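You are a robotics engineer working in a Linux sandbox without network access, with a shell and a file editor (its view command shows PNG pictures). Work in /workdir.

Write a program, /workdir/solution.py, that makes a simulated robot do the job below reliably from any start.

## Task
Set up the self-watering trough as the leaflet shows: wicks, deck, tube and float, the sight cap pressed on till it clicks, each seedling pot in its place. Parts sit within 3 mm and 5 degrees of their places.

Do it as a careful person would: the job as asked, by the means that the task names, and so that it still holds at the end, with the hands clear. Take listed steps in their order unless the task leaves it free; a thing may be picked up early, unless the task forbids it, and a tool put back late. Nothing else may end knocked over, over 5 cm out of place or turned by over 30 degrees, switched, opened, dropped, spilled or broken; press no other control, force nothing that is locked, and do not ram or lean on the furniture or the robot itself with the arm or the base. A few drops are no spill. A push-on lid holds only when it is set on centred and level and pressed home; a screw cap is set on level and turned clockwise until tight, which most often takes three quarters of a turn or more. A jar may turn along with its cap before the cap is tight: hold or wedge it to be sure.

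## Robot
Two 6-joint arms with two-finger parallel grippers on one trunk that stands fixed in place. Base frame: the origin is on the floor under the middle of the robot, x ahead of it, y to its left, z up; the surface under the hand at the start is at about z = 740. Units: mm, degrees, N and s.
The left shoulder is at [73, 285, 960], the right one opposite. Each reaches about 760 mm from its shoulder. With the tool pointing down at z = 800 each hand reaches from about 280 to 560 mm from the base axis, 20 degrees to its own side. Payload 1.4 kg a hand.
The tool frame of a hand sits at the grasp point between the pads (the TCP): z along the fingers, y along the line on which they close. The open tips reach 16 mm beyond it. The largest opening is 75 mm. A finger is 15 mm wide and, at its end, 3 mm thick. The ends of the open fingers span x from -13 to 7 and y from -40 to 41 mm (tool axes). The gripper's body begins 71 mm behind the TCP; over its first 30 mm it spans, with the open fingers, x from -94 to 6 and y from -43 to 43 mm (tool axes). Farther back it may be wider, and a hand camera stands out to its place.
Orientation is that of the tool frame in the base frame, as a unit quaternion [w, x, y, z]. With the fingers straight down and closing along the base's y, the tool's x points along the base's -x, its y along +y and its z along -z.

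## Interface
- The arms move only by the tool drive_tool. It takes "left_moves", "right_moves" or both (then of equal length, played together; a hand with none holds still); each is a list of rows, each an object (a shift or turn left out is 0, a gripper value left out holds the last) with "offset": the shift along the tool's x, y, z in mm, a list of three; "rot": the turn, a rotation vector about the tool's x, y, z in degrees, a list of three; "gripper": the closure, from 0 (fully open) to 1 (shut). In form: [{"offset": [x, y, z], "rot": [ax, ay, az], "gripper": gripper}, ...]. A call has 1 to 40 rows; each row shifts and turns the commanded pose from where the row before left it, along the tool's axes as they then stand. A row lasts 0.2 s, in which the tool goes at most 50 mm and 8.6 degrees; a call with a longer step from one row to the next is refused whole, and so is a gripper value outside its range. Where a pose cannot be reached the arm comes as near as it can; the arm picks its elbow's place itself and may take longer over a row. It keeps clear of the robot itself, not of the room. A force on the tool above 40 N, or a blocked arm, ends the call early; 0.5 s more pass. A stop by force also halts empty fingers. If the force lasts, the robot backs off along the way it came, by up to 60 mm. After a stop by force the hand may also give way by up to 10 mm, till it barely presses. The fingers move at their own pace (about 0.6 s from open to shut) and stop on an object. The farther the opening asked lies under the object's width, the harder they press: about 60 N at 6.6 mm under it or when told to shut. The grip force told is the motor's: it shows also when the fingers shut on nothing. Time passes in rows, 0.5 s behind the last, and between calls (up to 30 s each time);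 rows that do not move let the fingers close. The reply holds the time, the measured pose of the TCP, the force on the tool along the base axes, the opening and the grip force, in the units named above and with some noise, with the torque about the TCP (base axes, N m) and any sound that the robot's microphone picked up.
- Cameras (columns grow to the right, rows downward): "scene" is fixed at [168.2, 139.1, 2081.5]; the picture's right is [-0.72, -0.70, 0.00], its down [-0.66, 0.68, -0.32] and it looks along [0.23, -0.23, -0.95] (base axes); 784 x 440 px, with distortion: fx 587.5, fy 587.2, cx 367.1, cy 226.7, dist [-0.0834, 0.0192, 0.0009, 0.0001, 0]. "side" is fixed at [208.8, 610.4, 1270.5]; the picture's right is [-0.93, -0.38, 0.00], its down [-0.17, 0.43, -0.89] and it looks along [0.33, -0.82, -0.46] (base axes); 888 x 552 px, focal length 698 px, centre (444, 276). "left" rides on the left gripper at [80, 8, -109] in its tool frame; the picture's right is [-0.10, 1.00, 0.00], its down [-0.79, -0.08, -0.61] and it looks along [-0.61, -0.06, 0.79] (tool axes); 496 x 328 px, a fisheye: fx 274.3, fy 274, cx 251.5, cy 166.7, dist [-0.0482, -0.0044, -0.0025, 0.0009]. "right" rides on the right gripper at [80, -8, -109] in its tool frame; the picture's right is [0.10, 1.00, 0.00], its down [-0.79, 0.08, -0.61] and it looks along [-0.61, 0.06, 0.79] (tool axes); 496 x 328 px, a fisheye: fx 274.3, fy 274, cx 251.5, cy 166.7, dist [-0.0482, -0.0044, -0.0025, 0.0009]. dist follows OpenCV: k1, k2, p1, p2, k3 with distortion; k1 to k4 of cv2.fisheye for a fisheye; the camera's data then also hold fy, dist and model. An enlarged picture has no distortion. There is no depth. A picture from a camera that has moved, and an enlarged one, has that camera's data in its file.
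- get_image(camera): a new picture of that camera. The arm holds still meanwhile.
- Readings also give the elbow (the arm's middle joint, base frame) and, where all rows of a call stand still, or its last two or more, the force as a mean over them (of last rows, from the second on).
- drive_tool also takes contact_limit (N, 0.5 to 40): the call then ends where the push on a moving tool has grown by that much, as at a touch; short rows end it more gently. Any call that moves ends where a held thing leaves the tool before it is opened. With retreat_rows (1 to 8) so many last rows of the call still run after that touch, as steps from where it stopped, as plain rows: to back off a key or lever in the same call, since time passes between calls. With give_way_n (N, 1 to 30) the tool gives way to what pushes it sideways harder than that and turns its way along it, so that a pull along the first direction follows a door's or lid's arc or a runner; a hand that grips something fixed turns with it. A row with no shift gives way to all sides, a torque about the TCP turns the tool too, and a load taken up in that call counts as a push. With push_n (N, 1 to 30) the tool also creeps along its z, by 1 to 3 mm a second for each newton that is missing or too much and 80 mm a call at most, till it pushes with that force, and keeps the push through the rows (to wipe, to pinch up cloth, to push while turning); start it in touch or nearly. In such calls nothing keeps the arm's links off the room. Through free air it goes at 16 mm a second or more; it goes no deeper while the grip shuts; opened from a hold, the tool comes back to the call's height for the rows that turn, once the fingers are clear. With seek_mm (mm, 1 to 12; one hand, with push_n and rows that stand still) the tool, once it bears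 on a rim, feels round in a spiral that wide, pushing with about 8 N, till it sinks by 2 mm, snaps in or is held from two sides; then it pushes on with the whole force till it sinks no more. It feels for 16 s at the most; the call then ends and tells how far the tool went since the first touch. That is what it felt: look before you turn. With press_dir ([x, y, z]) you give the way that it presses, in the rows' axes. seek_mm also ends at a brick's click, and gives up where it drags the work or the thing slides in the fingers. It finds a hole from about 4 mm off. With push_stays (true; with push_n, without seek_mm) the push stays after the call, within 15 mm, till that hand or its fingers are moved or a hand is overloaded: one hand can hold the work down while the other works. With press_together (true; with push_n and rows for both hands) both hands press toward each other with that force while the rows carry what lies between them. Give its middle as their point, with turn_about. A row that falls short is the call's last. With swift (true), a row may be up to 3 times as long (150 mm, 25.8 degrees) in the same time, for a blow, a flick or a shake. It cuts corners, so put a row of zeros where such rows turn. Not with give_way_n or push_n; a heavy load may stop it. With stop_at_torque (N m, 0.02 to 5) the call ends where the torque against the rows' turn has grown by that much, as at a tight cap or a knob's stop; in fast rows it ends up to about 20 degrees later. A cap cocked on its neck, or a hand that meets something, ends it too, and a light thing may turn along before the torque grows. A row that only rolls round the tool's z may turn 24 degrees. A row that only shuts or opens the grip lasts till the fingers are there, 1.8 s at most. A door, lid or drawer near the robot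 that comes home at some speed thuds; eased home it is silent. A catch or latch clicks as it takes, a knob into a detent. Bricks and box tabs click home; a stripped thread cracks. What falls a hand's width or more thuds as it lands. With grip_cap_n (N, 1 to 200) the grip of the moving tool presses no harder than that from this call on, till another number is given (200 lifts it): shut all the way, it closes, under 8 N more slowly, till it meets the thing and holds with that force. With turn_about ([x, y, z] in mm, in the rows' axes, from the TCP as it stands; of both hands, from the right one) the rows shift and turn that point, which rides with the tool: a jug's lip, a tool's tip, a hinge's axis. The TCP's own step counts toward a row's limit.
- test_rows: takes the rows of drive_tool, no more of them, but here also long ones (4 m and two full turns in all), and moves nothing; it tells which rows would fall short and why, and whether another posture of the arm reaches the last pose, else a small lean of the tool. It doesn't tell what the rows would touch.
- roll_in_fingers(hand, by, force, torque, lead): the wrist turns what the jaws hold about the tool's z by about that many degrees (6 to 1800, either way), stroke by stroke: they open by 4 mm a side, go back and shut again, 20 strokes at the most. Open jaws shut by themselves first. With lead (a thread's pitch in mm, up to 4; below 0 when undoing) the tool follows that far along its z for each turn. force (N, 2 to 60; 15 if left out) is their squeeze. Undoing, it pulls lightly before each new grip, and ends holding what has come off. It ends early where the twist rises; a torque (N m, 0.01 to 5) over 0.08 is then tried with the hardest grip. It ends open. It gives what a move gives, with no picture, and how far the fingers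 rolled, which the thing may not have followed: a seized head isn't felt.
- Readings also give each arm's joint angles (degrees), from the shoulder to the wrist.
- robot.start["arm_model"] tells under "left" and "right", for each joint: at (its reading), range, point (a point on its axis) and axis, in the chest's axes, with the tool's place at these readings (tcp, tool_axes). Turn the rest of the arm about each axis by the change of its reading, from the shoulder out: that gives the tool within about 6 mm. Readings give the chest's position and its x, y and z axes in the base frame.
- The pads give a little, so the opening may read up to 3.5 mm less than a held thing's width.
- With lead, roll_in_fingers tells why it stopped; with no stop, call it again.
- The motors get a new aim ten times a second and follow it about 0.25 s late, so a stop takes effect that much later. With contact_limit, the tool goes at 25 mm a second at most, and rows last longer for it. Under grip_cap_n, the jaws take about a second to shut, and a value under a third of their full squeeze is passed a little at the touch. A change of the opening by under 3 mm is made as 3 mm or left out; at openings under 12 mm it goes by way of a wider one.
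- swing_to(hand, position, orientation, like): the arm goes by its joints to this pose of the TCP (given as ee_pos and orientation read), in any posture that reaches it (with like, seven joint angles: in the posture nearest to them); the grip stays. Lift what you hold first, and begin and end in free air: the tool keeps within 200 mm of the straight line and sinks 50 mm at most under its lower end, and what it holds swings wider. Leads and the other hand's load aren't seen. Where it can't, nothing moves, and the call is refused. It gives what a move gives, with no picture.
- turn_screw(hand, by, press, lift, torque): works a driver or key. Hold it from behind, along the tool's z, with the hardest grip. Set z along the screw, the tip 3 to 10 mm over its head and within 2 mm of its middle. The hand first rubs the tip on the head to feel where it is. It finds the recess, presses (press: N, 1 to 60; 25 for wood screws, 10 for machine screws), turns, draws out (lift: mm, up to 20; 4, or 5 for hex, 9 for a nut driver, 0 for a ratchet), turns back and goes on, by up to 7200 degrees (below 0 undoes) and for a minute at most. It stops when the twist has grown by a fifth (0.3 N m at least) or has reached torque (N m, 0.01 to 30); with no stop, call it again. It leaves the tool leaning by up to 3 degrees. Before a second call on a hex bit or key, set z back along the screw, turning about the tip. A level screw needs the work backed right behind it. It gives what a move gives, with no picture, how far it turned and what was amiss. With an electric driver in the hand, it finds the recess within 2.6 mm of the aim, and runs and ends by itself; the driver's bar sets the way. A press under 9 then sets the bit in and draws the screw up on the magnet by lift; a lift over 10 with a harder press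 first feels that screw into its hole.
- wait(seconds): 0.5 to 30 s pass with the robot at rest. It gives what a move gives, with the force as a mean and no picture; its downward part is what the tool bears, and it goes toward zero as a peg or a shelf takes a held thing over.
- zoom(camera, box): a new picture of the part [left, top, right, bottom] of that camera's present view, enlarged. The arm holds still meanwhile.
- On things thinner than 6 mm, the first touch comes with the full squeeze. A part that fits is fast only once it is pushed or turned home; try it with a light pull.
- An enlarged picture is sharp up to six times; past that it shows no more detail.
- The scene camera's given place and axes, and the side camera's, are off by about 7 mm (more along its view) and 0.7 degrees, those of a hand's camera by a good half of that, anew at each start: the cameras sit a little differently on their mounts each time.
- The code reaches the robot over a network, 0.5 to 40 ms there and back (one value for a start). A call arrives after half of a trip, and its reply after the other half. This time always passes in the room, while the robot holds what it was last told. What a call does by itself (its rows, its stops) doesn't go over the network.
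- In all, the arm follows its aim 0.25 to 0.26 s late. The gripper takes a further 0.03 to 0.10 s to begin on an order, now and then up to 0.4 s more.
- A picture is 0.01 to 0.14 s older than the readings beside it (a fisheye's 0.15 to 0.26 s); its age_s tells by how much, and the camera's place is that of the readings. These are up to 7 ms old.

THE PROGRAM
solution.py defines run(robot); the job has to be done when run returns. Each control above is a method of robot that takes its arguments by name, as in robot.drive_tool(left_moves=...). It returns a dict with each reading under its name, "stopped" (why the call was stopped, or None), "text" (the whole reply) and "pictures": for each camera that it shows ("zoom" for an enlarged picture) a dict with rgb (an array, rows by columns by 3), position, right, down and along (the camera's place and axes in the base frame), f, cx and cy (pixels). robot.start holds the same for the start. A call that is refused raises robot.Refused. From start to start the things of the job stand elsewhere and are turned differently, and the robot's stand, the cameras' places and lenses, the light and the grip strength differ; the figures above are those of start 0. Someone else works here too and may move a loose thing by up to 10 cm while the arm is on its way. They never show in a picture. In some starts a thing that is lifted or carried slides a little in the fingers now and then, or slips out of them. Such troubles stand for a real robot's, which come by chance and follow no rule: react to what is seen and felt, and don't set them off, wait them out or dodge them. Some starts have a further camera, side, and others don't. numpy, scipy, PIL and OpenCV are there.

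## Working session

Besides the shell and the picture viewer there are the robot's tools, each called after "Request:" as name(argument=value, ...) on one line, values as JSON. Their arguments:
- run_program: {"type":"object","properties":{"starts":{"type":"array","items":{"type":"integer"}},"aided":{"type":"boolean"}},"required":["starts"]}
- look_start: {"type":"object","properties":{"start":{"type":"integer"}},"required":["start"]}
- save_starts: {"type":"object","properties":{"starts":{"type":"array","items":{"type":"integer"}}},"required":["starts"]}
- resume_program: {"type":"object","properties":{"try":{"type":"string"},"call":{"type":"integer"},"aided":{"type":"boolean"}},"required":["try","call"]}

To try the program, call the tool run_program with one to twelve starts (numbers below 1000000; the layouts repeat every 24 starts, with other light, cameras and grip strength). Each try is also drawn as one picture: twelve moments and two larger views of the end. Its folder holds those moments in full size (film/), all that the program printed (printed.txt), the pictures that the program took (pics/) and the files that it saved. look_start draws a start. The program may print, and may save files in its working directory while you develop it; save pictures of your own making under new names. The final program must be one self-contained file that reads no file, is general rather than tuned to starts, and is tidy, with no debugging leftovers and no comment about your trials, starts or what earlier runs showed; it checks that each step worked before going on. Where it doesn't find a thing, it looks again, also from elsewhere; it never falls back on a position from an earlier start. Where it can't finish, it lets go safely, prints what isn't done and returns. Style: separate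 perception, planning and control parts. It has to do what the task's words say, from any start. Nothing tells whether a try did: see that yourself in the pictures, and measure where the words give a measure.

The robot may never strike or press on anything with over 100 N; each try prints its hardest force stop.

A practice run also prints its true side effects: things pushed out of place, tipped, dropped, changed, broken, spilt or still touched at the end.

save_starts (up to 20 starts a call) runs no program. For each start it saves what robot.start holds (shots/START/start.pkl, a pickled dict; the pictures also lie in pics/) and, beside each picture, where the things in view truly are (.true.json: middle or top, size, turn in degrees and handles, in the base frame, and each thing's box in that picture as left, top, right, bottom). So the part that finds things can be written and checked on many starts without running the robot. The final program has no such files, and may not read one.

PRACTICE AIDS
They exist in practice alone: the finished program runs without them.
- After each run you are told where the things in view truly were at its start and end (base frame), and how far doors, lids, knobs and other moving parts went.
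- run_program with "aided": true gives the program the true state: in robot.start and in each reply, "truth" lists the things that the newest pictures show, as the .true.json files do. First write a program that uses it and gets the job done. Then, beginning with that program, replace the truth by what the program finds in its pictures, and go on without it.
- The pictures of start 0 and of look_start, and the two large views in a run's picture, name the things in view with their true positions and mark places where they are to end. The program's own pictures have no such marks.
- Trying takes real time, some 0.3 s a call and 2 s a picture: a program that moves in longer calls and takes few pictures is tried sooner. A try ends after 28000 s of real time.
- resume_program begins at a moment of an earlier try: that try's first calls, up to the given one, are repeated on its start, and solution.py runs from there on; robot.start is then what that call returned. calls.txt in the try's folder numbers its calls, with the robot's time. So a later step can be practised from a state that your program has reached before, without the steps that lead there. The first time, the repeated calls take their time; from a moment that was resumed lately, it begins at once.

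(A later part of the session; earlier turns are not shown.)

```bash
cd /workdir/dev; cat > t57.py <<'E'
from sv5 import *
run=sys.argv[1]; K=KINDS[sys.argv[2]]
v,arms,tr=setup(run); B=Bench(); eye=Node(B.belief,None,v.told,variances((7,7,12),0.7))
oc=Survey.candidates
def c(self,kind,*a):
    r=oc(self,kind,*a)
    if kind is K:
        print('--')
        for f in sorted(r,key=lambda f:-f.score-f.found)[:6]:
            p=self.eye@f.pose; print(p[:3,3].round(),p[:3,2].round(2),f'n{f.count} seen {f.seen:.2f} found {f.found:.2f} score {f.score:.2f}')
    return r
Survey.candidates=c
S=B.survey(eye,v,arms)
for t in B.things:
    if t.kind is K: print(t.state,t.pose[:3,3],t.pose[:3,2])
for x in tr:
    if KN.get(x['name']) is K: T=truth_pose(x); print('true',T[:3,3],heading(T[:3,2]))
E
python3 t57.py 052_start883364 wick; python3 sv5.py 052_start883364; python3 -c "
import cv2; im=cv2.imread('/tmp/sv052_start883364.png'); cv2.imwrite('/workdir/v/a.png',cv2.resize(im[400:1150,100:620],None,fx=1.4,fy=1.4))"; sed -n 188,260p ../runs/052_start883364/out.txt | grep "wick\|!!\|survey\|search" | cut -c1-150 | head -24
```

```text
--
[ 538. -293.  741.] [-0.    0.01  1.  ] n58 seen 1.00 found 1.00 score 0.69
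[ 377. -389.  741.] [-0.    0.01  1.  ] n56 seen 1.00 found 1.00 score 0.68
[ 577. -338.  739.] [-0.01  0.01  1.  ] n62 seen 1.00 found 1.00 score 0.67
[ 529. -285.  767.] [-0.    0.01  1.  ] n58 seen 1.00 found 1.00 score 0.65
[ 567. -330.  763.] [-0.01  0.01  1.  ] n62 seen 1.00 found 1.00 score 0.64
[ 434. -670.  741.] [-0.01  0.    1.  ] n76 seen 1.00 found 0.42 score 0.25
--
[ 377. -389.  741.] [-0.    0.01  1.  ] n56 seen 1.00 found 1.00 score 0.68
[ 576. -337.  740.] [-0.01  0.01  1.  ] n62 seen 1.00 found 1.00 score 0.67
[ 530. -286.  764.] [-0.    0.01  1.  ] n58 seen 1.00 found 1.00 score 0.66
[ 566. -329.  766.] [-0.01  0.01  1.  ] n62 seen 1.00 found 1.00 score 0.63
[ 434. -670.  740.] [-0.01  0.    1.  ] n76 seen 1.00 found 0.43 score 0.25
[ 418. -653.  772.] [ 0.01 -0.02  1.  ] n74 seen 1.00 found 0.43 score 0.26
--
[ 376. -389.  741.] [-0.    0.01  1.  ] n56 seen 1.00 found 1.00 score 0.68
[ 530. -286.  764.] [-0.    0.01  1.  ] n58 seen 1.00 found 1.00 score 0.66
[ 567. -330.  763.] [-0.01  0.01  1.  ] n62 seen 1.00 found 1.00 score 0.64
[ 434. -670.  740.] [-0.01  0.    1.  ] n76 seen 1.00 found 0.43 score 0.26
[ 418. -653.  772.] [ 0.01 -0.02  1.  ] n74 seen 1.00 found 0.43 score 0.26
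[ 611. -735.  744.] [-0.    0.01  1.  ] n72 seen 1.00 found 0.46 score 0.21
loose [ 538.01 -291.97  739.99] [-0.  0.  1.]
loose [ 575.49 -336.53  739.99] [-0.  0.  1.]
loose [ 537.84 -291.67  739.99] [-0.  0.  1.]
true [ 594. -330.  740.] 0.0
true [ 557. -286.  740.] 0.0
true [ 396. -383.  740.] 0.0
052_start883364 off [-19.  -5.   0.]; deck LOST; sight cap [  17. -193.   -1.] 73 front 8
approach [c98 263s] wick right az 0 tilt 45 at [ 546. -287.  775.] -> az 0 tilt 45 at [653. -55. 787.] seat
  m- c100 wick/loose None
  m- c100 wick/loose None
sight [c100 271s] wick
  m- c102 wick/loose None
  m- c102 wick/loose None
  m- c104 wick/loose None
  m- c104 wick/loose None
!! Trouble: the wick isn't where it was
survey [c105 282s] 
   survey c109 -> None ['deck']
approach [c109 293s] wick right az 0 tilt 45 at [ 546. -287.  775.] -> az 0 tilt 45 at [652. -56. 787.] seat
  m77 c111 wick/loose True n72 found 0.97 score 0.62 sur 3 d [0.84 0.3  1.23] lean 0.4 at [ 554. -286.  740.]
take [c111 306s] wick right az 0 tilt 45 at [ 546. -286.  776.] w 14 play 7.0
  m80 c113 wick/loose True n70 found 1.00 score 0.65 sur 1 d [ 1.29 -1.66  0.58] lean 0.3 at [ 553. -286.  740.]
  m81 c117 wick/loose True n72 found 0.94 score 0.59 sur 0 d [ 0.63 -0.5   1.1 ] lean 0.3 at [ 553. -286.  741.]
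  m82 c122 wick/held True n46 found 1.00 score 0.73 sur 2 d [0.6  0.24 1.09] lean 2.2 at [659. -56. 810.]
  m- c127 wick/held None
  m- c129 wick/held None
  m87 c135 wick/seated True n24 found 1.00 score 0.76 sur 2 d [-0.58 -0.52 -0.19] lean 1.1 at [661. -58. 748.]
   sits c135 -> True wick rel [-0.48 -0.43 -0.29] off 0.64 lean 0.9
```

View /workdir/v/a.png

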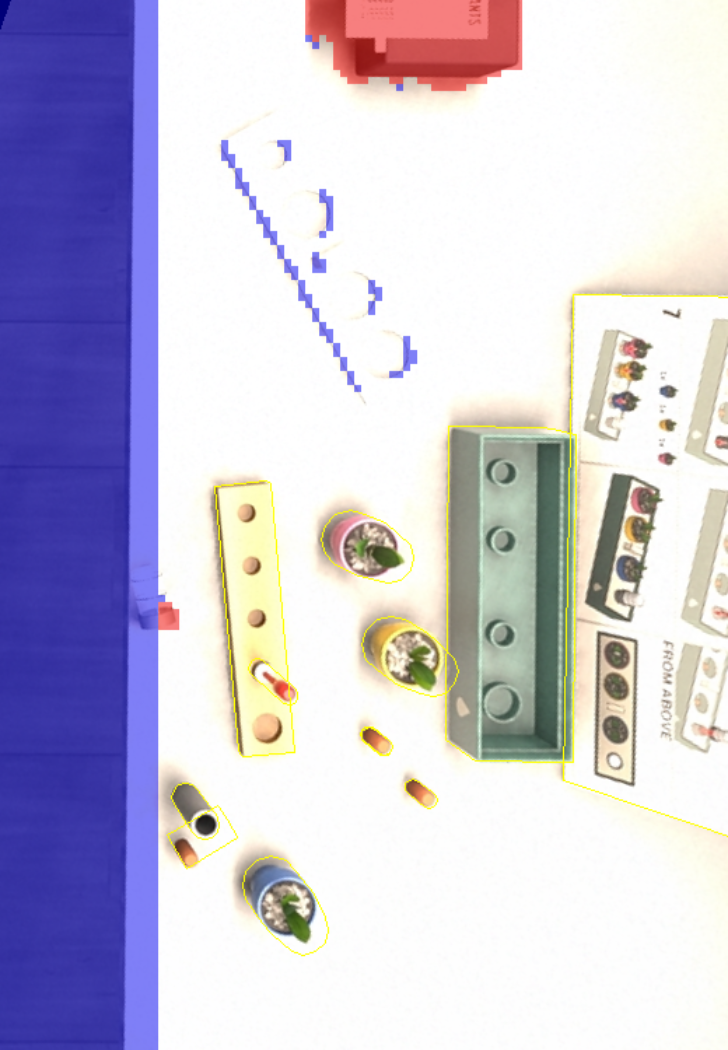

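```bash
cd /workdir/dev; cat > e_tmp.py <<'E'
from ed import *
sub('e_survey.py','''    def candidates(self, kind, poses, near, within):''','''    def grounded(self, kind, fit):
        """The fit's pose, slid along the line of sight till the part touches the table."""
        pose = self.eye @ fit.pose
        sight = (pose - self.eye)[:3, 3]
        return shifted(pose, sight * (TABLE - apply(pose, kind.corners())[:, 2].min()) / sight[2])

    def candidates(self, kind, poses, near, within):''')
sub('e_survey.py','''                pose = survey.eye @ fit.pose
                if fit.score > least''','''                pose = survey.grounded(kind, fit)
                if fit.score > least''')
E
python3 e_tmp.py; python3 t57.py 052_start883364 wick | tail -6; sed -n 205,257p ../runs/052_start317162/out.txt | cut -c1-175
```

```text
loose [ 538.39 -293.7   739.99] [-0.  0.  1.]
loose [ 575.98 -338.27  739.99] [-0.  0.  1.]
loose [ 376.67 -390.37  739.99] [-0.  0.  1.]
true [ 594. -330.  740.] 0.0
true [ 557. -286.  740.] 0.0
true [ 396. -383.  740.] 0.0
insert [c187 363s] az 40 tilt 40 at [631. -71. 875.] drop 4 gap 23.0
  m68 c188 deck/seated True n71 found 0.96 score 0.80 sur 1 d [ 0.59  3.12 -0.17] lean 0.5 at [ 623. -164.  790.]
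    settle 3 left [ 1.2  -0.02  1.29] 0.2 F [ 0.1 -1.1  0. ]
  m69 c192 deck/seated True n32 found 1.00 score 0.84 sur 1 d [ 0.1  -0.83  0.79] lean 0.2 at [ 623. -164.  790.]
  m70 c192 tube/held True n94 found 0.89 score 0.70 sur 0 d [ 0.14  0.09 -0.02] lean 0.0 at [635. -63. 800.]
   look_in c192 -> None rel [-0.83  3.04 50.69] off 3.37 lean 14.7
    settle 3 left [ 0.17  0.45 -0.4 ] 0.2 F [-0.3 -0.2  0. ]
  m71 c196 deck/seated True n47 found 1.00 score 0.85 sur 1 d [-0.94 -0.38  0.07] lean 0.1 at [ 622. -164.  790.]
  m72 c196 tube/held True n99 found 0.91 score 0.71 sur 0 d [ 0.04  0.01 -0.04] lean 0.0 at [637. -64. 802.]
   look_in c196 -> None rel [ 1.67  2.05 52.96] off 2.72 lean 14.9
   bear c198 -> None load [-0.54 -0.45  0.  ] miss [ 0.15 -1.61 -0.51] turn [0.28 0.1  0.07] F [0.6 0.  0. ]
   bear c199 -> None load [-0.23 -0.19 -3.  ] miss [-2.97 -2.52  3.12] turn [0.06 0.28 0.58] F [-4.3 -1.3  3.6]
  m73 c200 deck/seated True n28 found 1.00 score 0.81 sur 2 d [-2.15  0.95 -1.67] lean 0.4 at [ 622. -164.  790.]
  m74 c200 tube/held True n76 found 0.92 score 0.72 sur 0 d [ 0.17  0.13 -0.05] lean 0.1 at [633. -70. 795.]
   look_in c200 -> None rel [-1.73 -3.98 45.69] off 4.24 lean 0.1
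    settle 3 left [-0.59 -0.05 -0.77] 0.2 F [-0.9  0.6  0.2]
  m75 c205 deck/seated True n47 found 1.00 score 0.85 sur 4 d [-1.14 -2.49  0.81] lean 0.1 at [ 622. -164.  790.]
  m76 c205 tube/held True n99 found 0.87 score 0.69 sur 0 d [ 0.04 -0.01 -0.01] lean 0.0 at [638. -61. 802.]
   look_in c205 -> None rel [ 3.88  5.84 53.14] off 7.08 lean 15.3
    settle 3 left [0.4  0.47 1.69] 0.2 F [0.6 1.  0.3]
  m77 c209 deck/seated True n42 found 1.00 score 0.86 sur 1 d [-0.17 -0.37  0.26] lean 0.1 at [ 622. -164.  790.]
  m78 c209 tube/held True n99 found 0.93 score 0.73 sur 0 d [ 0.02 -0.01 -0.03] lean 0.0 at [636. -64. 800.]
   look_in c209 -> None rel [ 1.86  2.97 50.47] off 3.59 lean 14.7
   bear c211 -> None load [-0.54 -0.45  0.  ] miss [ 1.86 -0.68  1.61] turn [-0.18 -0.3  -0.18] F [2.  2.5 0.2]
   bear c212 -> None load [-0.23 -0.19 -3.  ] miss [-1.91 -4.29  3.57] turn [0.1  0.18 0.31] F [-2.1 -0.6  3.5]
  m79 c213 deck/seated True n28 found 1.00 score 0.81 sur 1 d [-1.36  0.5  -1.22] lean 0.2 at [ 622. -164.  790.]
  m80 c213 tube/held True n76 found 0.92 score 0.72 sur 0 d [ 0.12  0.09 -0.02] lean 0.0 at [633. -72. 795.]
   look_in c213 -> None rel [-1.79 -5.13 45.63] off 5.34 lean 0.2
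    settle 3 left [-0.22  0.49 -0.46] 0.3 F [ 0.8 -0.2  0.7]
  m81 c218 deck/seated True n46 found 1.00 score 0.86 sur 1 d [-0.58 -0.72  0.47] lean 0.0 at [ 622. -164.  790.]
  m82 c218 tube/held True n99 found 0.92 score 0.73 sur 0 d [ 0.02 -0.01 -0.01] lean 0.0 at [636. -65. 802.]
   look_in c218 -> None rel [ 1.7   2.03 52.61] off 2.71 lean 15.2
    settle 3 left [0.39 0.39 0.31] 0.3 F [-0.9  0.  -0.1]
  m83 c222 deck/seated True n35 found 1.00 score 0.85 sur 0 d [-0.09  0.44  0.38] lean 0.1 at [ 622. -164.  790.]
  m84 c222 tube/held True n99 found 0.90 score 0.71 sur 0 d [-0.04 -0.04 -0.04] lean 0.1 at [634. -66. 801.]
   look_in c222 -> None rel [ 0.18  0.77 51.73] off 0.93 lean 14.8
   bear c224 -> None load [-0.54 -0.45  0.  ] miss [ 0.72 -2.16 -0.85] turn [0.32 0.09 0.12] F [1.6 0.  0.7]
   bear c225 -> None load [-0.23 -0.19 -3.  ] miss [-1.14 -0.01 -9.36] turn [-0.29  0.5   0.21] F [-0.1 -0.4  0.5]
  m85 c226 deck/seated True n28 found 1.00 score 0.81 sur 0 d [-1.04  0.57 -0.47] lean 0.1 at [ 622. -164.  790.]
  m86 c226 tube/held True n70 found 0.91 score 0.71 sur 0 d [ 0.17  0.06 -0.03] lean 0.0 at [633. -68. 781.]
   look_in c226 -> None rel [-1.13 -1.1  31.82] off 1.56 lean 0.4
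    settle 1 left [0.14 0.14 0.17] 0.3 F [0.6 0.3 0.5]
  m87 c228 deck/seated True n27 found 1.00 score 0.82 sur 0 d [-0.34 -0.05 -0.02] lean 0.1 at [ 622. -164.  790.]
  m88 c228 tube/held True n62 found 0.92 score 0.71 sur 0 d [ 0.13  0.07 -0.02] lean 0.0 at [634. -66. 763.]
   look_in c228 -> None rel [-0.46  0.36 13.37] off 0.63 lean 0.1
   lower c229 -> True to 4 w0 rel [0.92 0.21 7.01] off 0.93 lean 0.2 F [0.6 0.7 0.3]
   lower c230 -> True to 4 w0 rel [ 1.79 -0.11  5.97] off 1.78 lean 0.4 F [0.6 0.5 1.2]
release [c230 446s] F [0.6 0.5 1.2]
    settle 0 left [-1.5   0.24 -1.93] 0.3 F [-1.7 -1.  -0.4]
  m89 c234 deck/seated True n53 found 0.98 score 0.85 sur 0 d [0.12 0.94 0.18] lean 0.1 at [ 622. -164.  790.]
  m90 c234 tube/seated True n74 found 0.99 score 0.76 sur 1 d [ 0.1   0.52 -0.61] lean 0.1 at [634. -66. 749.]
   sits c234 -> True tube rel [-0.07  0.41 -0.4 ] off 0.41 lean 0.1
CHECKPOINT 234 advance
```

```bash
cd /workdir/dev; python3 sheet.py 051_start317162 272 345 | tail -20
```

```text
222 338.5 [ 518. -156.  896.] [ 0.76  0.62 -0.18]
218 331.1 [ 510. -163.  866.] [0.76 0.64 0.1 ]
214 328.1 [ 510. -161.  865.] [0.77 0.63 0.1 ]
211 325.3 [ 519. -158.  895.] [ 0.76  0.62 -0.18]
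207 318.9 [ 509. -167.  865.] [0.76 0.64 0.1 ]
204 316.8 [ 509. -165.  864.] [0.76 0.64 0.1 ]
199 312.2 [ 521. -158.  895.] [ 0.75  0.63 -0.17]
195 305.6 [ 513. -166.  865.] [0.75 0.66 0.1 ]
193 304.5 [ 511. -167.  864.] [0.75 0.66 0.09]
188 300.0 [ 523. -159.  895.] [ 0.74  0.65 -0.17]
184 293.4 [ 513. -168.  866.] [0.74 0.67 0.09]
183 293.3 [ 513. -168.  865.] [0.74 0.67 0.09]
179 289.5 [ 528. -160.  912.] [ 0.73  0.66 -0.18]
178 289.4 [ 528. -160.  912.] [ 0.73  0.66 -0.18]
174 281.4 [ 314. -368.  840.] [ 0.98 -0.14 -0.16]
168 276.3 [ 314. -367.  862.] [ 0.97 -0.14 -0.18]
166 274.2 [ 289. -362.  886.] [ 0.98 -0.13 -0.15]
```

View /workdir/v/a.png

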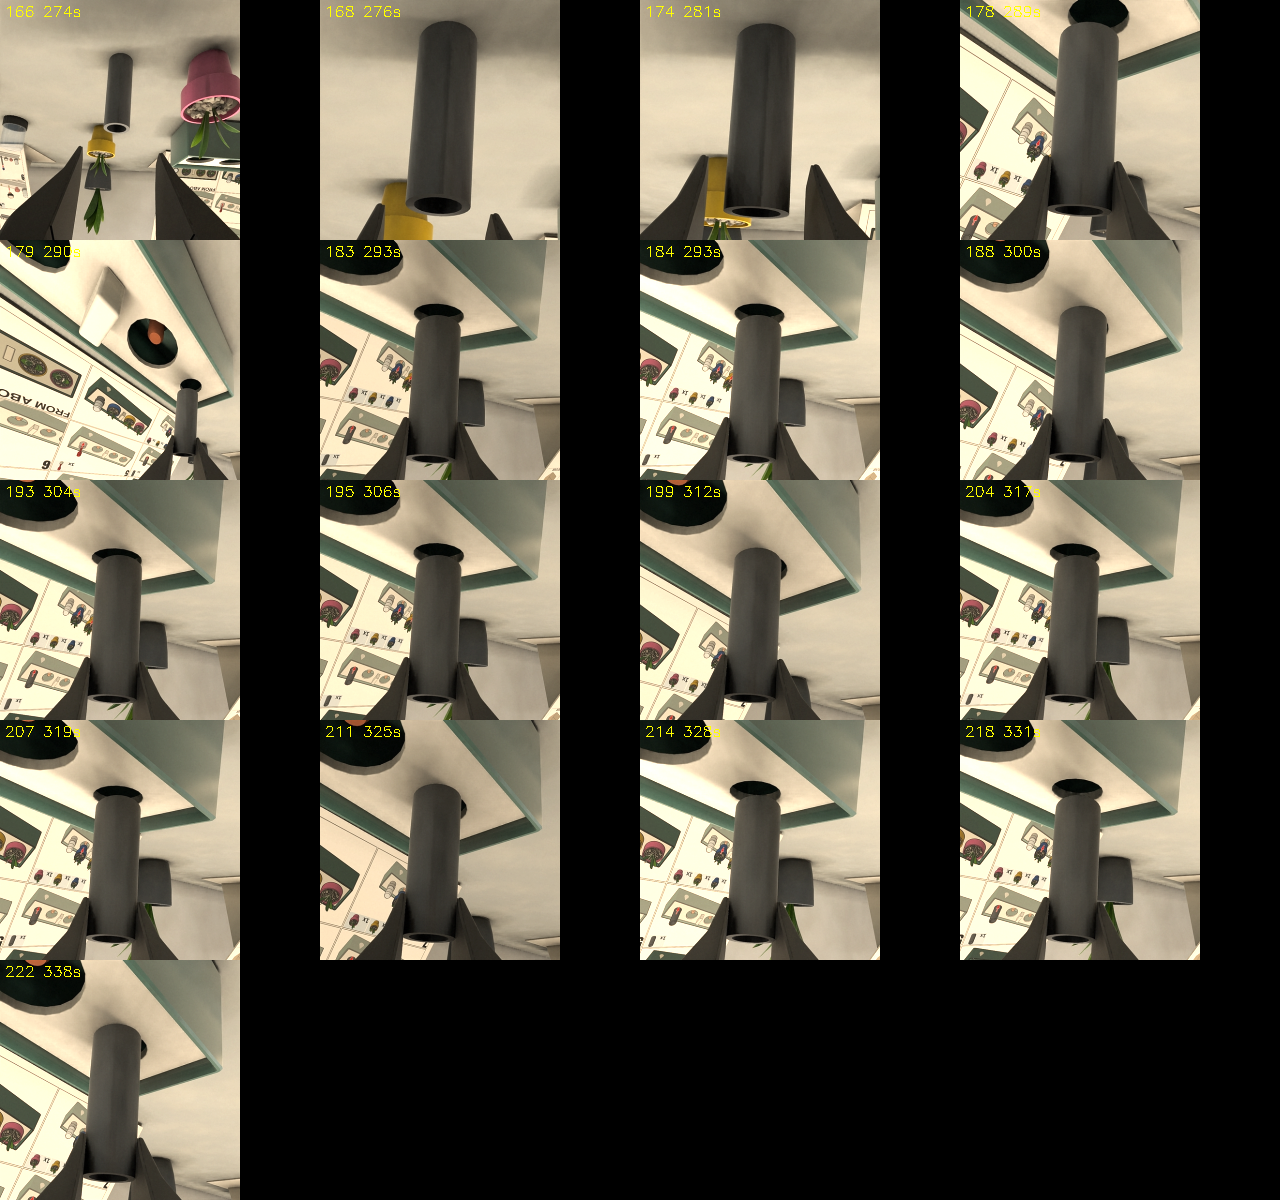

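```bash
cd /workdir; cat > dev/t60.py <<'E'
import glob,re,collections,numpy as np
rows=[]
for f in sorted(glob.glob('/workdir/runs/03[6-9]_*/out.txt')+glob.glob('/workdir/runs/0[45]*/out.txt')):
    L=open(f).read().split('\n'); kind=None; cur=None
    for l in L:
        if l.startswith('take ['): kind=re.search(r's\] (.*?) (left|right)',l).groups()
        if l.startswith('insert ['):
            m=re.search(r'az (\S+) tilt (\S+) at \[\s*(\S+)\s+(\S+)',l); cur=dict(run=f.split('/')[-2],kind=kind[0],side=kind[1],az=float(m[1]),tilt=float(m[2]),x=float(m[3]),y=float(m[4]),tries=0,way=None,res=[]); rows.append(cur); pend=False
        m=re.search(r'bear c\d+ -> None load \[\s*(\S+)\s+(\S+)\s+(\S+)\s*\]',l)
        if m and cur:
            v=np.array([float(x) for x in m.groups()])
            if abs(np.hypot(*v[:2])-0.7)<0.03 and v[2]==0:
                cur['tries']+=1; a=np.degrees(np.arctan2(v[1],v[0]))-cur['az']+(180 if cur['kind']!='tube' else 0); cur['way']=int(round(a/90)*90)%360
for k in ('tube','sight cap'):
    S=collections.defaultdict(list)
    for r in rows:
        if r['kind']==k and r['tries']: S[(r['way'],int(round(r['tilt']/5)*5))].append(r['tries'])
    print(k)
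    for key in sorted(S): print('  way,tilt',key,S[key])
E
python3 dev/t60.py; sed -n 175,296p src/f_plan.py
```

```text
tube
  way,tilt (0, 15) [2]
  way,tilt (0, 20) [1]
  way,tilt (0, 35) [1, 1]
  way,tilt (0, 40) [1, 1]
  way,tilt (180, 5) [2]
  way,tilt (180, 10) [1, 1]
  way,tilt (180, 15) [3, 1, 1, 1, 1]
  way,tilt (180, 20) [1, 1, 3, 1, 1, 1, 1, 1, 1, 1, 1, 1, 1, 1, 1, 1, 1, 1, 1, 1]
  way,tilt (180, 25) [2, 1]
  way,tilt (180, 30) [1, 1, 1, 1, 1, 1, 1, 1]
  way,tilt (180, 35) [1, 1, 1, 1, 1, 1, 1]
  way,tilt (180, 40) [1, 1, 3, 1, 1, 1, 3, 1]
  way,tilt (180, 55) [1, 3, 1, 1, 1, 3]
sight cap
  way,tilt (0, 50) [1]
  way,tilt (0, 55) [1, 1, 1, 1, 1, 1, 1, 1, 1, 1, 1, 1, 1, 1, 1, 1]
  way,tilt (0, 60) [1, 1, 1, 1, 1, 2, 1, 1, 1, 1, 1, 1, 2]
  way,tilt (0, 65) [1, 1, 1, 1, 4, 1, 1, 1, 1, 1, 1, 4, 1, 1, 1, 1, 1, 1, 2]
  way,tilt (0, 70) [1, 1, 1, 1, 1, 1, 1, 1, 1, 1, 1, 1]
  way,tilt (90, 60) [2]
  way,tilt (270, 65) [1]
    return sites


def sources_of(room, thing):
    """The thing's site. One that lies may also be taken askew, and either way round if its ends are alike."""
    kind, rises = thing.kind, np.arange(30.0, 100, 10)
    rise = rises[(room.clearance(shifted(thing.pose, np.outer(rises, UP)), kind.balls(), table=False) > 3).argmax()]
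    if not thing.lying:
        return [Site(thing.pose, rise, play, (7 - play) / 3) for play in (7.0, 4.0)]
    ways = [(0, 7.0, 0), (0, 4.0, 1)] + [(skew, 5 + abs(skew) / 7, 3 + abs(skew) / 2) for skew in (-20, -12, 12, 20)]
    return [Site(shifted(turned_about(thing.pose, kind.height / 2, turn + skew), max(kind.spare, 2 * bool(skew)) * UP),
                 rise, play, penalty) for turn in (0, 180)[:1 + kind.reversible] for skew, play, penalty in ways]


def best_route(room, options, kind, sources, targets, stops=()):
    """The cheapest hops from a source to a target, by way of up to three of the stops: (cost, hops)."""
    sites = [*sources, *stops, *targets]
    costs, poses = site_costs(room, options, kind, sites)
    total = np.r_[np.zeros(len(sources)), np.full(len(sites) - len(sources), np.inf)]
    routes, best = [[] for _ in sites], (np.inf, [])
    for _ in range(4 if stops else 1):
        taking = total[:, None] + costs
        taking[len(sites) - len(targets):] = np.inf
        origin = taking.argmin(0)
        leaving = taking.min(0) + costs + HOP_COST
        total, option = leaving.min(1), leaving.argmin(1)
        routes = [routes[origin[k]] + [Hop(*options[k], sites[origin[k]], sites[i], poses[origin[k], k], poses[i, k])]
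                  for i, k in enumerate(option)]
        end = len(sites) - len(targets) + total[-len(targets):].argmin()
        if total[end] < best[0]:
            best = total[end], routes[end]
    return best


def climb(arm, q, level, pull):
    """Joint angles on a straight way up to a height, drawn back by `pull` or as far as the arm's reach needs."""
    pose = arm.pose(q)
    inward = unit((arm.base - pose[:3, 3]) * (1, 1, 0))
    for back in range(pull, pull + 160, 10):
        shift = max(level - pose[2, 3], 0) * UP + back * inward
        path, slack = arm.solve(shifted(pose, np.outer(np.linspace(0, 1, 2 + int(np.linalg.norm(shift) / 20)), shift)))
        if slack.min() > min(slack[0], 3) - 0.5:
            return path
    return q[None]


def find_way(room, arm, start, goal, balls):
    """Joint angles from start to goal: the lowest way that keeps clear, or else the one that keeps clearest."""
    ways, ends = [], arm.pose([start, goal])
    hang = max(pose[2, 3] - (apply(pose, balls[:, :3])[:, 2] - balls[:, 3]).min() for pose in ends)
    direct = [(0, 0)] * int(np.linalg.norm((ends[0] - ends[1])[:2, 3]) < 70)
    for level, pull in direct + [(TRAVEL + hang + up, pull) for up, pull in DETOURS]:
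        up, down = climb(arm, start, level, pull), climb(arm, goal, level, pull)[::-1]
        across = np.linspace(up[-1], down[0], 2 + int(np.abs(up[-1] - down[0]).max() / 3))
        path = np.vstack([up, across, down])
        clear, tips = room.arm_clearance(arm, path, balls), arm.pose(path)[:, :3, 3]
        along = np.r_[0, np.cumsum(np.linalg.norm(np.diff(tips, axis=0), axis=1))]
        wanted = np.minimum(FAR - 1, np.minimum(clear[0] + 0.2 * along, clear[-1] + 0.2 * (along[-1] - along)) - 2)
        ways.append((min((clear - wanted).min(), 0), path))
    return max(ways, key=lambda way: way[0])[1]


def hover_pose(room, arm, pose, rise, balls):
    """A pose above a grasp from which the hand's camera sees the part: a tilted hand also stands back."""
    back = -pose[:3, 2] * (1, 1, 0) * (pose[2, 0] < 0)
    shifts = [up * UP + share * rise * back for up in (rise, rise + 25, 30) for share in (0.9, 0.5, 0)]
    poses = shifted(pose, np.array(shifts))
    q, slack = arm.solve(poses)
    worth = np.minimum(room.arm_clearance(arm, q, balls), 12) - 100 * (slack < 1) - 0.5 * np.arange(len(poses))
    return poses[worth.argmax()]


class Planner:
    """Decides what to move next so that a part gets to its seat."""

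    GOOD = 2 * HOP_COST + 2      # a route that costs no more than this isn't worth bettering

    def __init__(self, bench, hands):
        self.bench, self.hands = bench, hands

    def room(self, *without):
        return Room(self.bench.standing(without), self.bench.clutter)

    def options(self, kind):
        return list(itertools.product(self.hands, kind.grasps))

    def stops(self, room, thing, lying=False):
        """Free places for the thing to stand; also to lie, if it lies already or that is asked for."""
        ways = (True, False) if thing.kind.round and (lying or thing.lying) else (False,)
        return [site for way in ways for site in resting_sites(room, thing.kind, way, self.bench.clutter.front + 45)]

    def route(self, thing, targets, *without, direct=False):
        """The cheapest hops of a thing to one of the targets, as if some other things weren't there: (cost, hops)."""
        room, options = self.room(thing, *without), self.options(thing.kind)
        sources = sources_of(room, thing)
        cost, hops = best_route(room, options, thing.kind, sources, targets)
        if cost > self.GOOD and not direct:
            cost, hops = best_route(room, options, thing.kind, sources, targets, self.stops(room, thing))
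        return cost, hops

    def next_hop(self, things, targets):
        """Which of the things (or what is in its way) to move, and how: (thing, hop), or None."""
        thing = min(things, key=lambda t: self.route(t, targets, direct=True)[0]) if len(things) > 1 else things[0]
        cost, hops = self.route(thing, targets)
        if cost > self.GOOD + HOP_COST:
            movable = [t for t in self.bench.standing([thing])
                       if t.state == "loose" and t.kind.grasps and t.kind is not FLOAT]
            free_cost, free_hops = self.route(thing, targets, *movable)
            blockers = [t for t in movable if self._margin([t], free_hops) < 6]
            if blockers and free_cost + 1.5 * HOP_COST * len(blockers) < cost:
                cost_away, blocker, away = min((self._clearing(t, free_hops) for t in blockers), key=lambda r: r[0])
                if free_cost + cost_away < cost:
                    return blocker, away[0]
        return (thing, hops[0]) if hops else None

    def placing(self, thing, hand, sites):
        """The best of the sites for a part as it sits in the hand, and the tool's pose there; None if there is none."""
        grasp = Grasp(np.eye(3), 0, hand.gap, 0)
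        grasp.pose = inv(thing.local)
        costs, poses = site_costs(self.room(), [(hand, grasp)], thing.kind, sites)
        return (sites[costs.argmin()], poses[costs.argmin(), 0]) if np.isfinite(costs).any() else None
```

```bash
cd /workdir; cat dev/ck.py dev/build.py; echo ---; cat dev/x_firm.py | head -30; ls runs/052_start317162 | head -40; grep -n "CHECKPOINT" runs/052_start317162/out.txt | sed -n 10,16p
```

```text
from vm import *
import io,zlib
_CLS={c.__name__:c for c in list(globals().values()) if isinstance(c,type)}
class Refused(Exception): pass
class _Un(pickle.Unpickler):
    def persistent_load(s,p):
        if p[0]=='field': return np.frombuffer(p[1],np.uint8).reshape(p[2]).astype(np.float32)
        if p[0]=='refused': return Refused
        if p[0]=='view':
            v=View.__new__(View); v.f,v.centre,v.told,v.size=p[1:]; return v
        if p[0]=='pic': return np.zeros(p[1],np.uint8)
        return {'kind':lambda:KINDS[p[1]],'rob':lambda:None,'cls':lambda:_CLS[p[1]],'none':lambda:None}[p[0]]()
def load(run,n): return _Un(io.BytesIO(zlib.decompress(open(rundir(run)+f'/ck{n}','rb').read()))).load()[0]
if __name__=='__main__':
    job=load(sys.argv[1],sys.argv[2])
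    for t in job.bench.things: print(t.kind.name,t.state,t.middle,t.pose[:3,2],round(heading(t.pose[:3,0])),t.sighted,t.refuted)
import glob,sys,base64,os
src='\n\n\n'.join(open(f).read().strip('\n') for f in sorted(glob.glob('/workdir/src/*.py')))+'\n'
for f in sys.argv[1:]:
    src+='\n\n'+(f"STATE={base64.b64encode(open(f,'rb').read())!r}" if os.path.basename(f).startswith('ck') else open(f).read())
open('/workdir/solution.py','w').write(src.rstrip()+'\n'); compile(src,'s','exec')
---
for _k in POTS.values(): _k.squeeze=35
calls.txt
ck10
ck106
ck124
ck139
ck150
ck162
ck174
ck18
ck185
ck234
ck246
ck263
ck275
ck284
ck29
ck298
ck331
ck342
ck354
ck364
ck377
ck392
ck405
ck42
ck53
ck65
ck84
ck92
drive.pkl
film
film.png
meas.pkl
out.txt
pics
printed.txt
solution.py
zooms.txt
138:CHECKPOINT 124 advance
150:CHECKPOINT 139 advance
159:CHECKPOINT 150 advance
172:CHECKPOINT 162 advance
189:CHECKPOINT 174 advance
202:CHECKPOINT 185 advance
257:CHECKPOINT 234 advance
```

```bash
cd /workdir; cat > dev/x_hook.py <<'E'
def trial(H,hand,seat,gate,variant,out,over):
    thing, ahead = hand.held, heading(hand.pose[:3, 2] - hand.pose[:3, 0])
    way=direction(ahead+(0 if thing.kind is CAP else 180)); clear = way if thing.kind is CAP else -way; side=np.cross(UP,way)
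    at, foot = functools.partial(H.leaning, hand, seat, way, clear), thing.local[:3, 3]
    for _ in range(2):
        hand.settle(at(out, gate + 6, 15), 0.8, 3, foot)
        H.look_in(hand, seat)
    hand.go(at(out, gate + over, 15), step=3, touching=True)
    catch=[(at(0, gate + over, 15), 0 * UP), (at(1 - out, gate + over - 0.5, 15), -0.7 * clear)]
    right=[(at(-2, gate - 1, 10), -0.7 * clear - UP), (at(-2, gate - 3, 5), -0.7 * clear - 2 * UP), (at(-1, gate - 6, 0), -0.3 * clear - 3 * UP)]
    if variant=='wig':
        catch+=[(shifted(at(-1,gate-1.5,15),s*side),-0.7*clear-UP) for s in (2.5,-2.5,0)]
    if variant=='wig2':
        catch=[(shifted(at(o,gate+z,15),s*side),-f*UP) for o,z,s,f in ((out,-1,0,0.5),(out-1,-1,2.5,1),(out-2,-1.5,-2.5,1),(0,-2,2,1),(-1,-2,-1.5,1))]+[(at(-2,gate-2,15),-0.7*clear-UP)]
        right=[(at(-2, gate - 3, 10), -0.7 * clear - UP), (at(-2, gate - 4, 5), -0.7 * clear - 2 * UP), right[2]]
    hand.bear(catch, foot); hand.bear(right, foot)
    H.look_in(hand, seat)
    ok=seat.height(thing) < gate - 3 and seat.offset(thing) < 7 and seat.lean(thing) < 6
    r=(thing.pose-seat.pose)[:3,3]
    P(f'## {variant} {out} {over} {ok} along {r@clear:.1f} side {r@side:.1f} up {r[2]-gate:.1f} Fz {hand.force[2]}')
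    hand.go(shifted(hand.pose, (gate + 12 - seat.height(thing)) * UP),step=5)
def resumed(job):
    H=job.handler; hand=[h for h in job.hands if h.held][0]; seat=job.hop.target.seat
    site=H.carry(hand,seat.sites()); lm=job.bench.landmark
    for out,over in PLAN:
        for v in VARIANTS:
            H.eyes.measure(hand, H.eyes.picture(hand, [lm], 10), lm)
            trial(H,hand,seat,seat.snug,v,out,over)
VARIANTS=('old','wig','wig2'); PLAN=((3,1),(4.5,0),(2,0.5),(3,1),(4.5,0),(6,-1),(3,1))
E
python3 dev/build.py dev/log.py runs/052_start317162/ck185 dev/x_hook.py; sed -n 183,187p runs/052_start317162/calls.txt
```

```text
183 285.6 s zoom
184 287.3 s drive_tool
185 288.6 s drive_tool
186 293.7 s drive_tool
187 293.7 s zoom
```

Request:
resume_program(try="052_start317162", call=185)

```text
start 317162: the program ran to its end; ended at 609 s after 262 calls; force stops 0; side effects: wt tube is still touched; picture: runs/053_start317162/film.png
truly, at the start (base frame, mm): watering trough middle [622.0, -163.0, 771.0], turned 82.0 degrees; clay wick middle [383.0, -256.0, 758.0], turned -21.0 degrees; clay wick middle [524.0, 191.0, 758.0], turned -82.0 degrees; clay wick middle [465.0, -14.0, 758.0], turned -134.0 degrees; pot deck middle [559.0, 102.0, 754.0], turned -7.0 degrees; level tube middle [454.0, -383.0, 775.0], turned 130.0 degrees; level float middle [363.0, -127.0, 789.0], turned -110.0 degrees; pink seedling pot middle [458.0, -299.0, 787.0], turned 131.0 degrees; yellow seedling pot middle [613.0, -428.0, 787.0], turned 59.0 degrees; blue seedling pot middle [503.0, -97.0, 787.0], turned -47.0 degrees; sight cap middle [509.0, -186.0, 755.0], turned 5.0 degrees; parts block middle [378.0, -86.0, 748.0], turned -110.0 degrees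; address label middle [513.0, 390.0, 815.0], turned -90.0 degrees; label feeder middle [539.0, 390.0, 777.0], turned -90.0 degrees; filter screen middle [488.0, -565.0, 757.0], turned -90.0 degrees; valve wheel middle [398.0, -615.0, 753.0], turned -90.0 degrees
truly, at the end (base frame, mm): watering trough middle [622.0, -163.0, 771.0], turned 82.0 degrees; clay wick middle [608.0, -260.0, 766.0], turned -32.0 degrees; clay wick middle [627.0, -123.0, 766.0], turned -154.0 degrees; clay wick middle [616.0, -203.0, 766.0], turned -154.0 degrees; pot deck middle [620.0, -164.0, 804.0], turned 82.0 degrees; level tube middle [632.0, -68.0, 841.0], turned -176.0 degrees; level float middle [363.0, -127.0, 789.0], turned -110.0 degrees; pink seedling pot middle [458.0, -299.0, 787.0], turned 131.0 degrees; yellow seedling pot middle [613.0, -428.0, 787.0], turned 59.0 degrees; blue seedling pot middle [503.0, -97.0, 787.0], turned -47.0 degrees; sight cap middle [509.0, -186.0, 755.0], turned 5.0 degrees; trough leaflet middle [850.0, -104.0, 873.0], turned -99.0 degrees; parts block middle [378.0, -86.0, 748.0], turned -110.0 degrees; plant carton back bottom flap middle [382.0, 620.0, 751.0], turned to 0.0 degrees (shut 90.0, open 0.0); plant carton right bottom flap middle [386.0, 585.0, 744.0], turned to -0.0 degrees (shut 90.0, open 0.0); stock orchid middle [899.0, 266.0, 858.0], turned -80.0 degrees
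truly, parts that move: plant carton back bottom flap turns from 90 (shut) to 0 (open) degrees: 0 at the start, 0 to 0 on the way, 0 at the end; plant carton right bottom flap turns from 90 (shut) to 0 (open) degrees: -0 at the start, -0 to -0 on the way, -0 at the end; plant carton right wall turns from 90 (shut) to 0 (open) degrees: 2 at the start, 2 to 2 on the way, 2 at the end; plant carton right top flap turns from 90 (shut) to 0 (open) degrees: -0 at the start, -0 to -0 on the way, -0 at the end
```

```bash
cd /workdir; grep "##\|END\|STOP\|Error" runs/053_start317162/out.txt | sort -s -k2,2
```

```text
END 447 850 s, cpu 16 MB 176
## old 3 1 False along -3.1 side 0.5 up 0.4 Fz 3.5
## old 4.5 0 False along -6.2 side -1.3 up -0.3 Fz 3.4
## old 2 0.5 True along -1.5 side 0.1 up -12.5 Fz -0.1
## old 3 1 False along -2.4 side -0.1 up 0.0 Fz 3.5
## old 4.5 0 False along -2.0 side 0.2 up 0.0 Fz 3.4
## old 6 -1 False along -5.5 side 1.8 up -0.1 Fz 4.1
## old 3 1 False along -3.8 side 0.3 up 0.0 Fz 3.6
## wig 3 1 False along -6.8 side 1.8 up -0.1 Fz 3.2
## wig 4.5 0 True along -1.4 side 0.1 up -10.2 Fz 0.5
## wig 2 0.5 True along -1.7 side 0.0 up -11.8 Fz -0.5
## wig 3 1 True along -1.8 side 0.0 up -13.4 Fz 0.2
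## wig 4.5 0 True along -1.8 side 0.1 up -13.7 Fz -0.7
## wig 6 -1 True along -1.9 side 0.1 up -12.5 Fz 0.4
## wig 3 1 True along -2.2 side 0.0 up -14.1 Fz 0.5
## wig2 3 1 True along -1.5 side 0.1 up -8.8 Fz -0.1
## wig2 4.5 0 True along -1.6 side 0.0 up -12.5 Fz 0.4
## wig2 2 0.5 True along -1.7 side 0.0 up -12.5 Fz -0.7
## wig2 3 1 True along -1.8 side 0.0 up -14.3 Fz 0.5
## wig2 4.5 0 True along -2.0 side 0.1 up -15.6 Fz -0.2
## wig2 6 -1 True along -1.8 side 0.2 up -10.3 Fz -0.2
## wig2 3 1 True along -2.1 side 0.1 up -13.2 Fz -0.7
```

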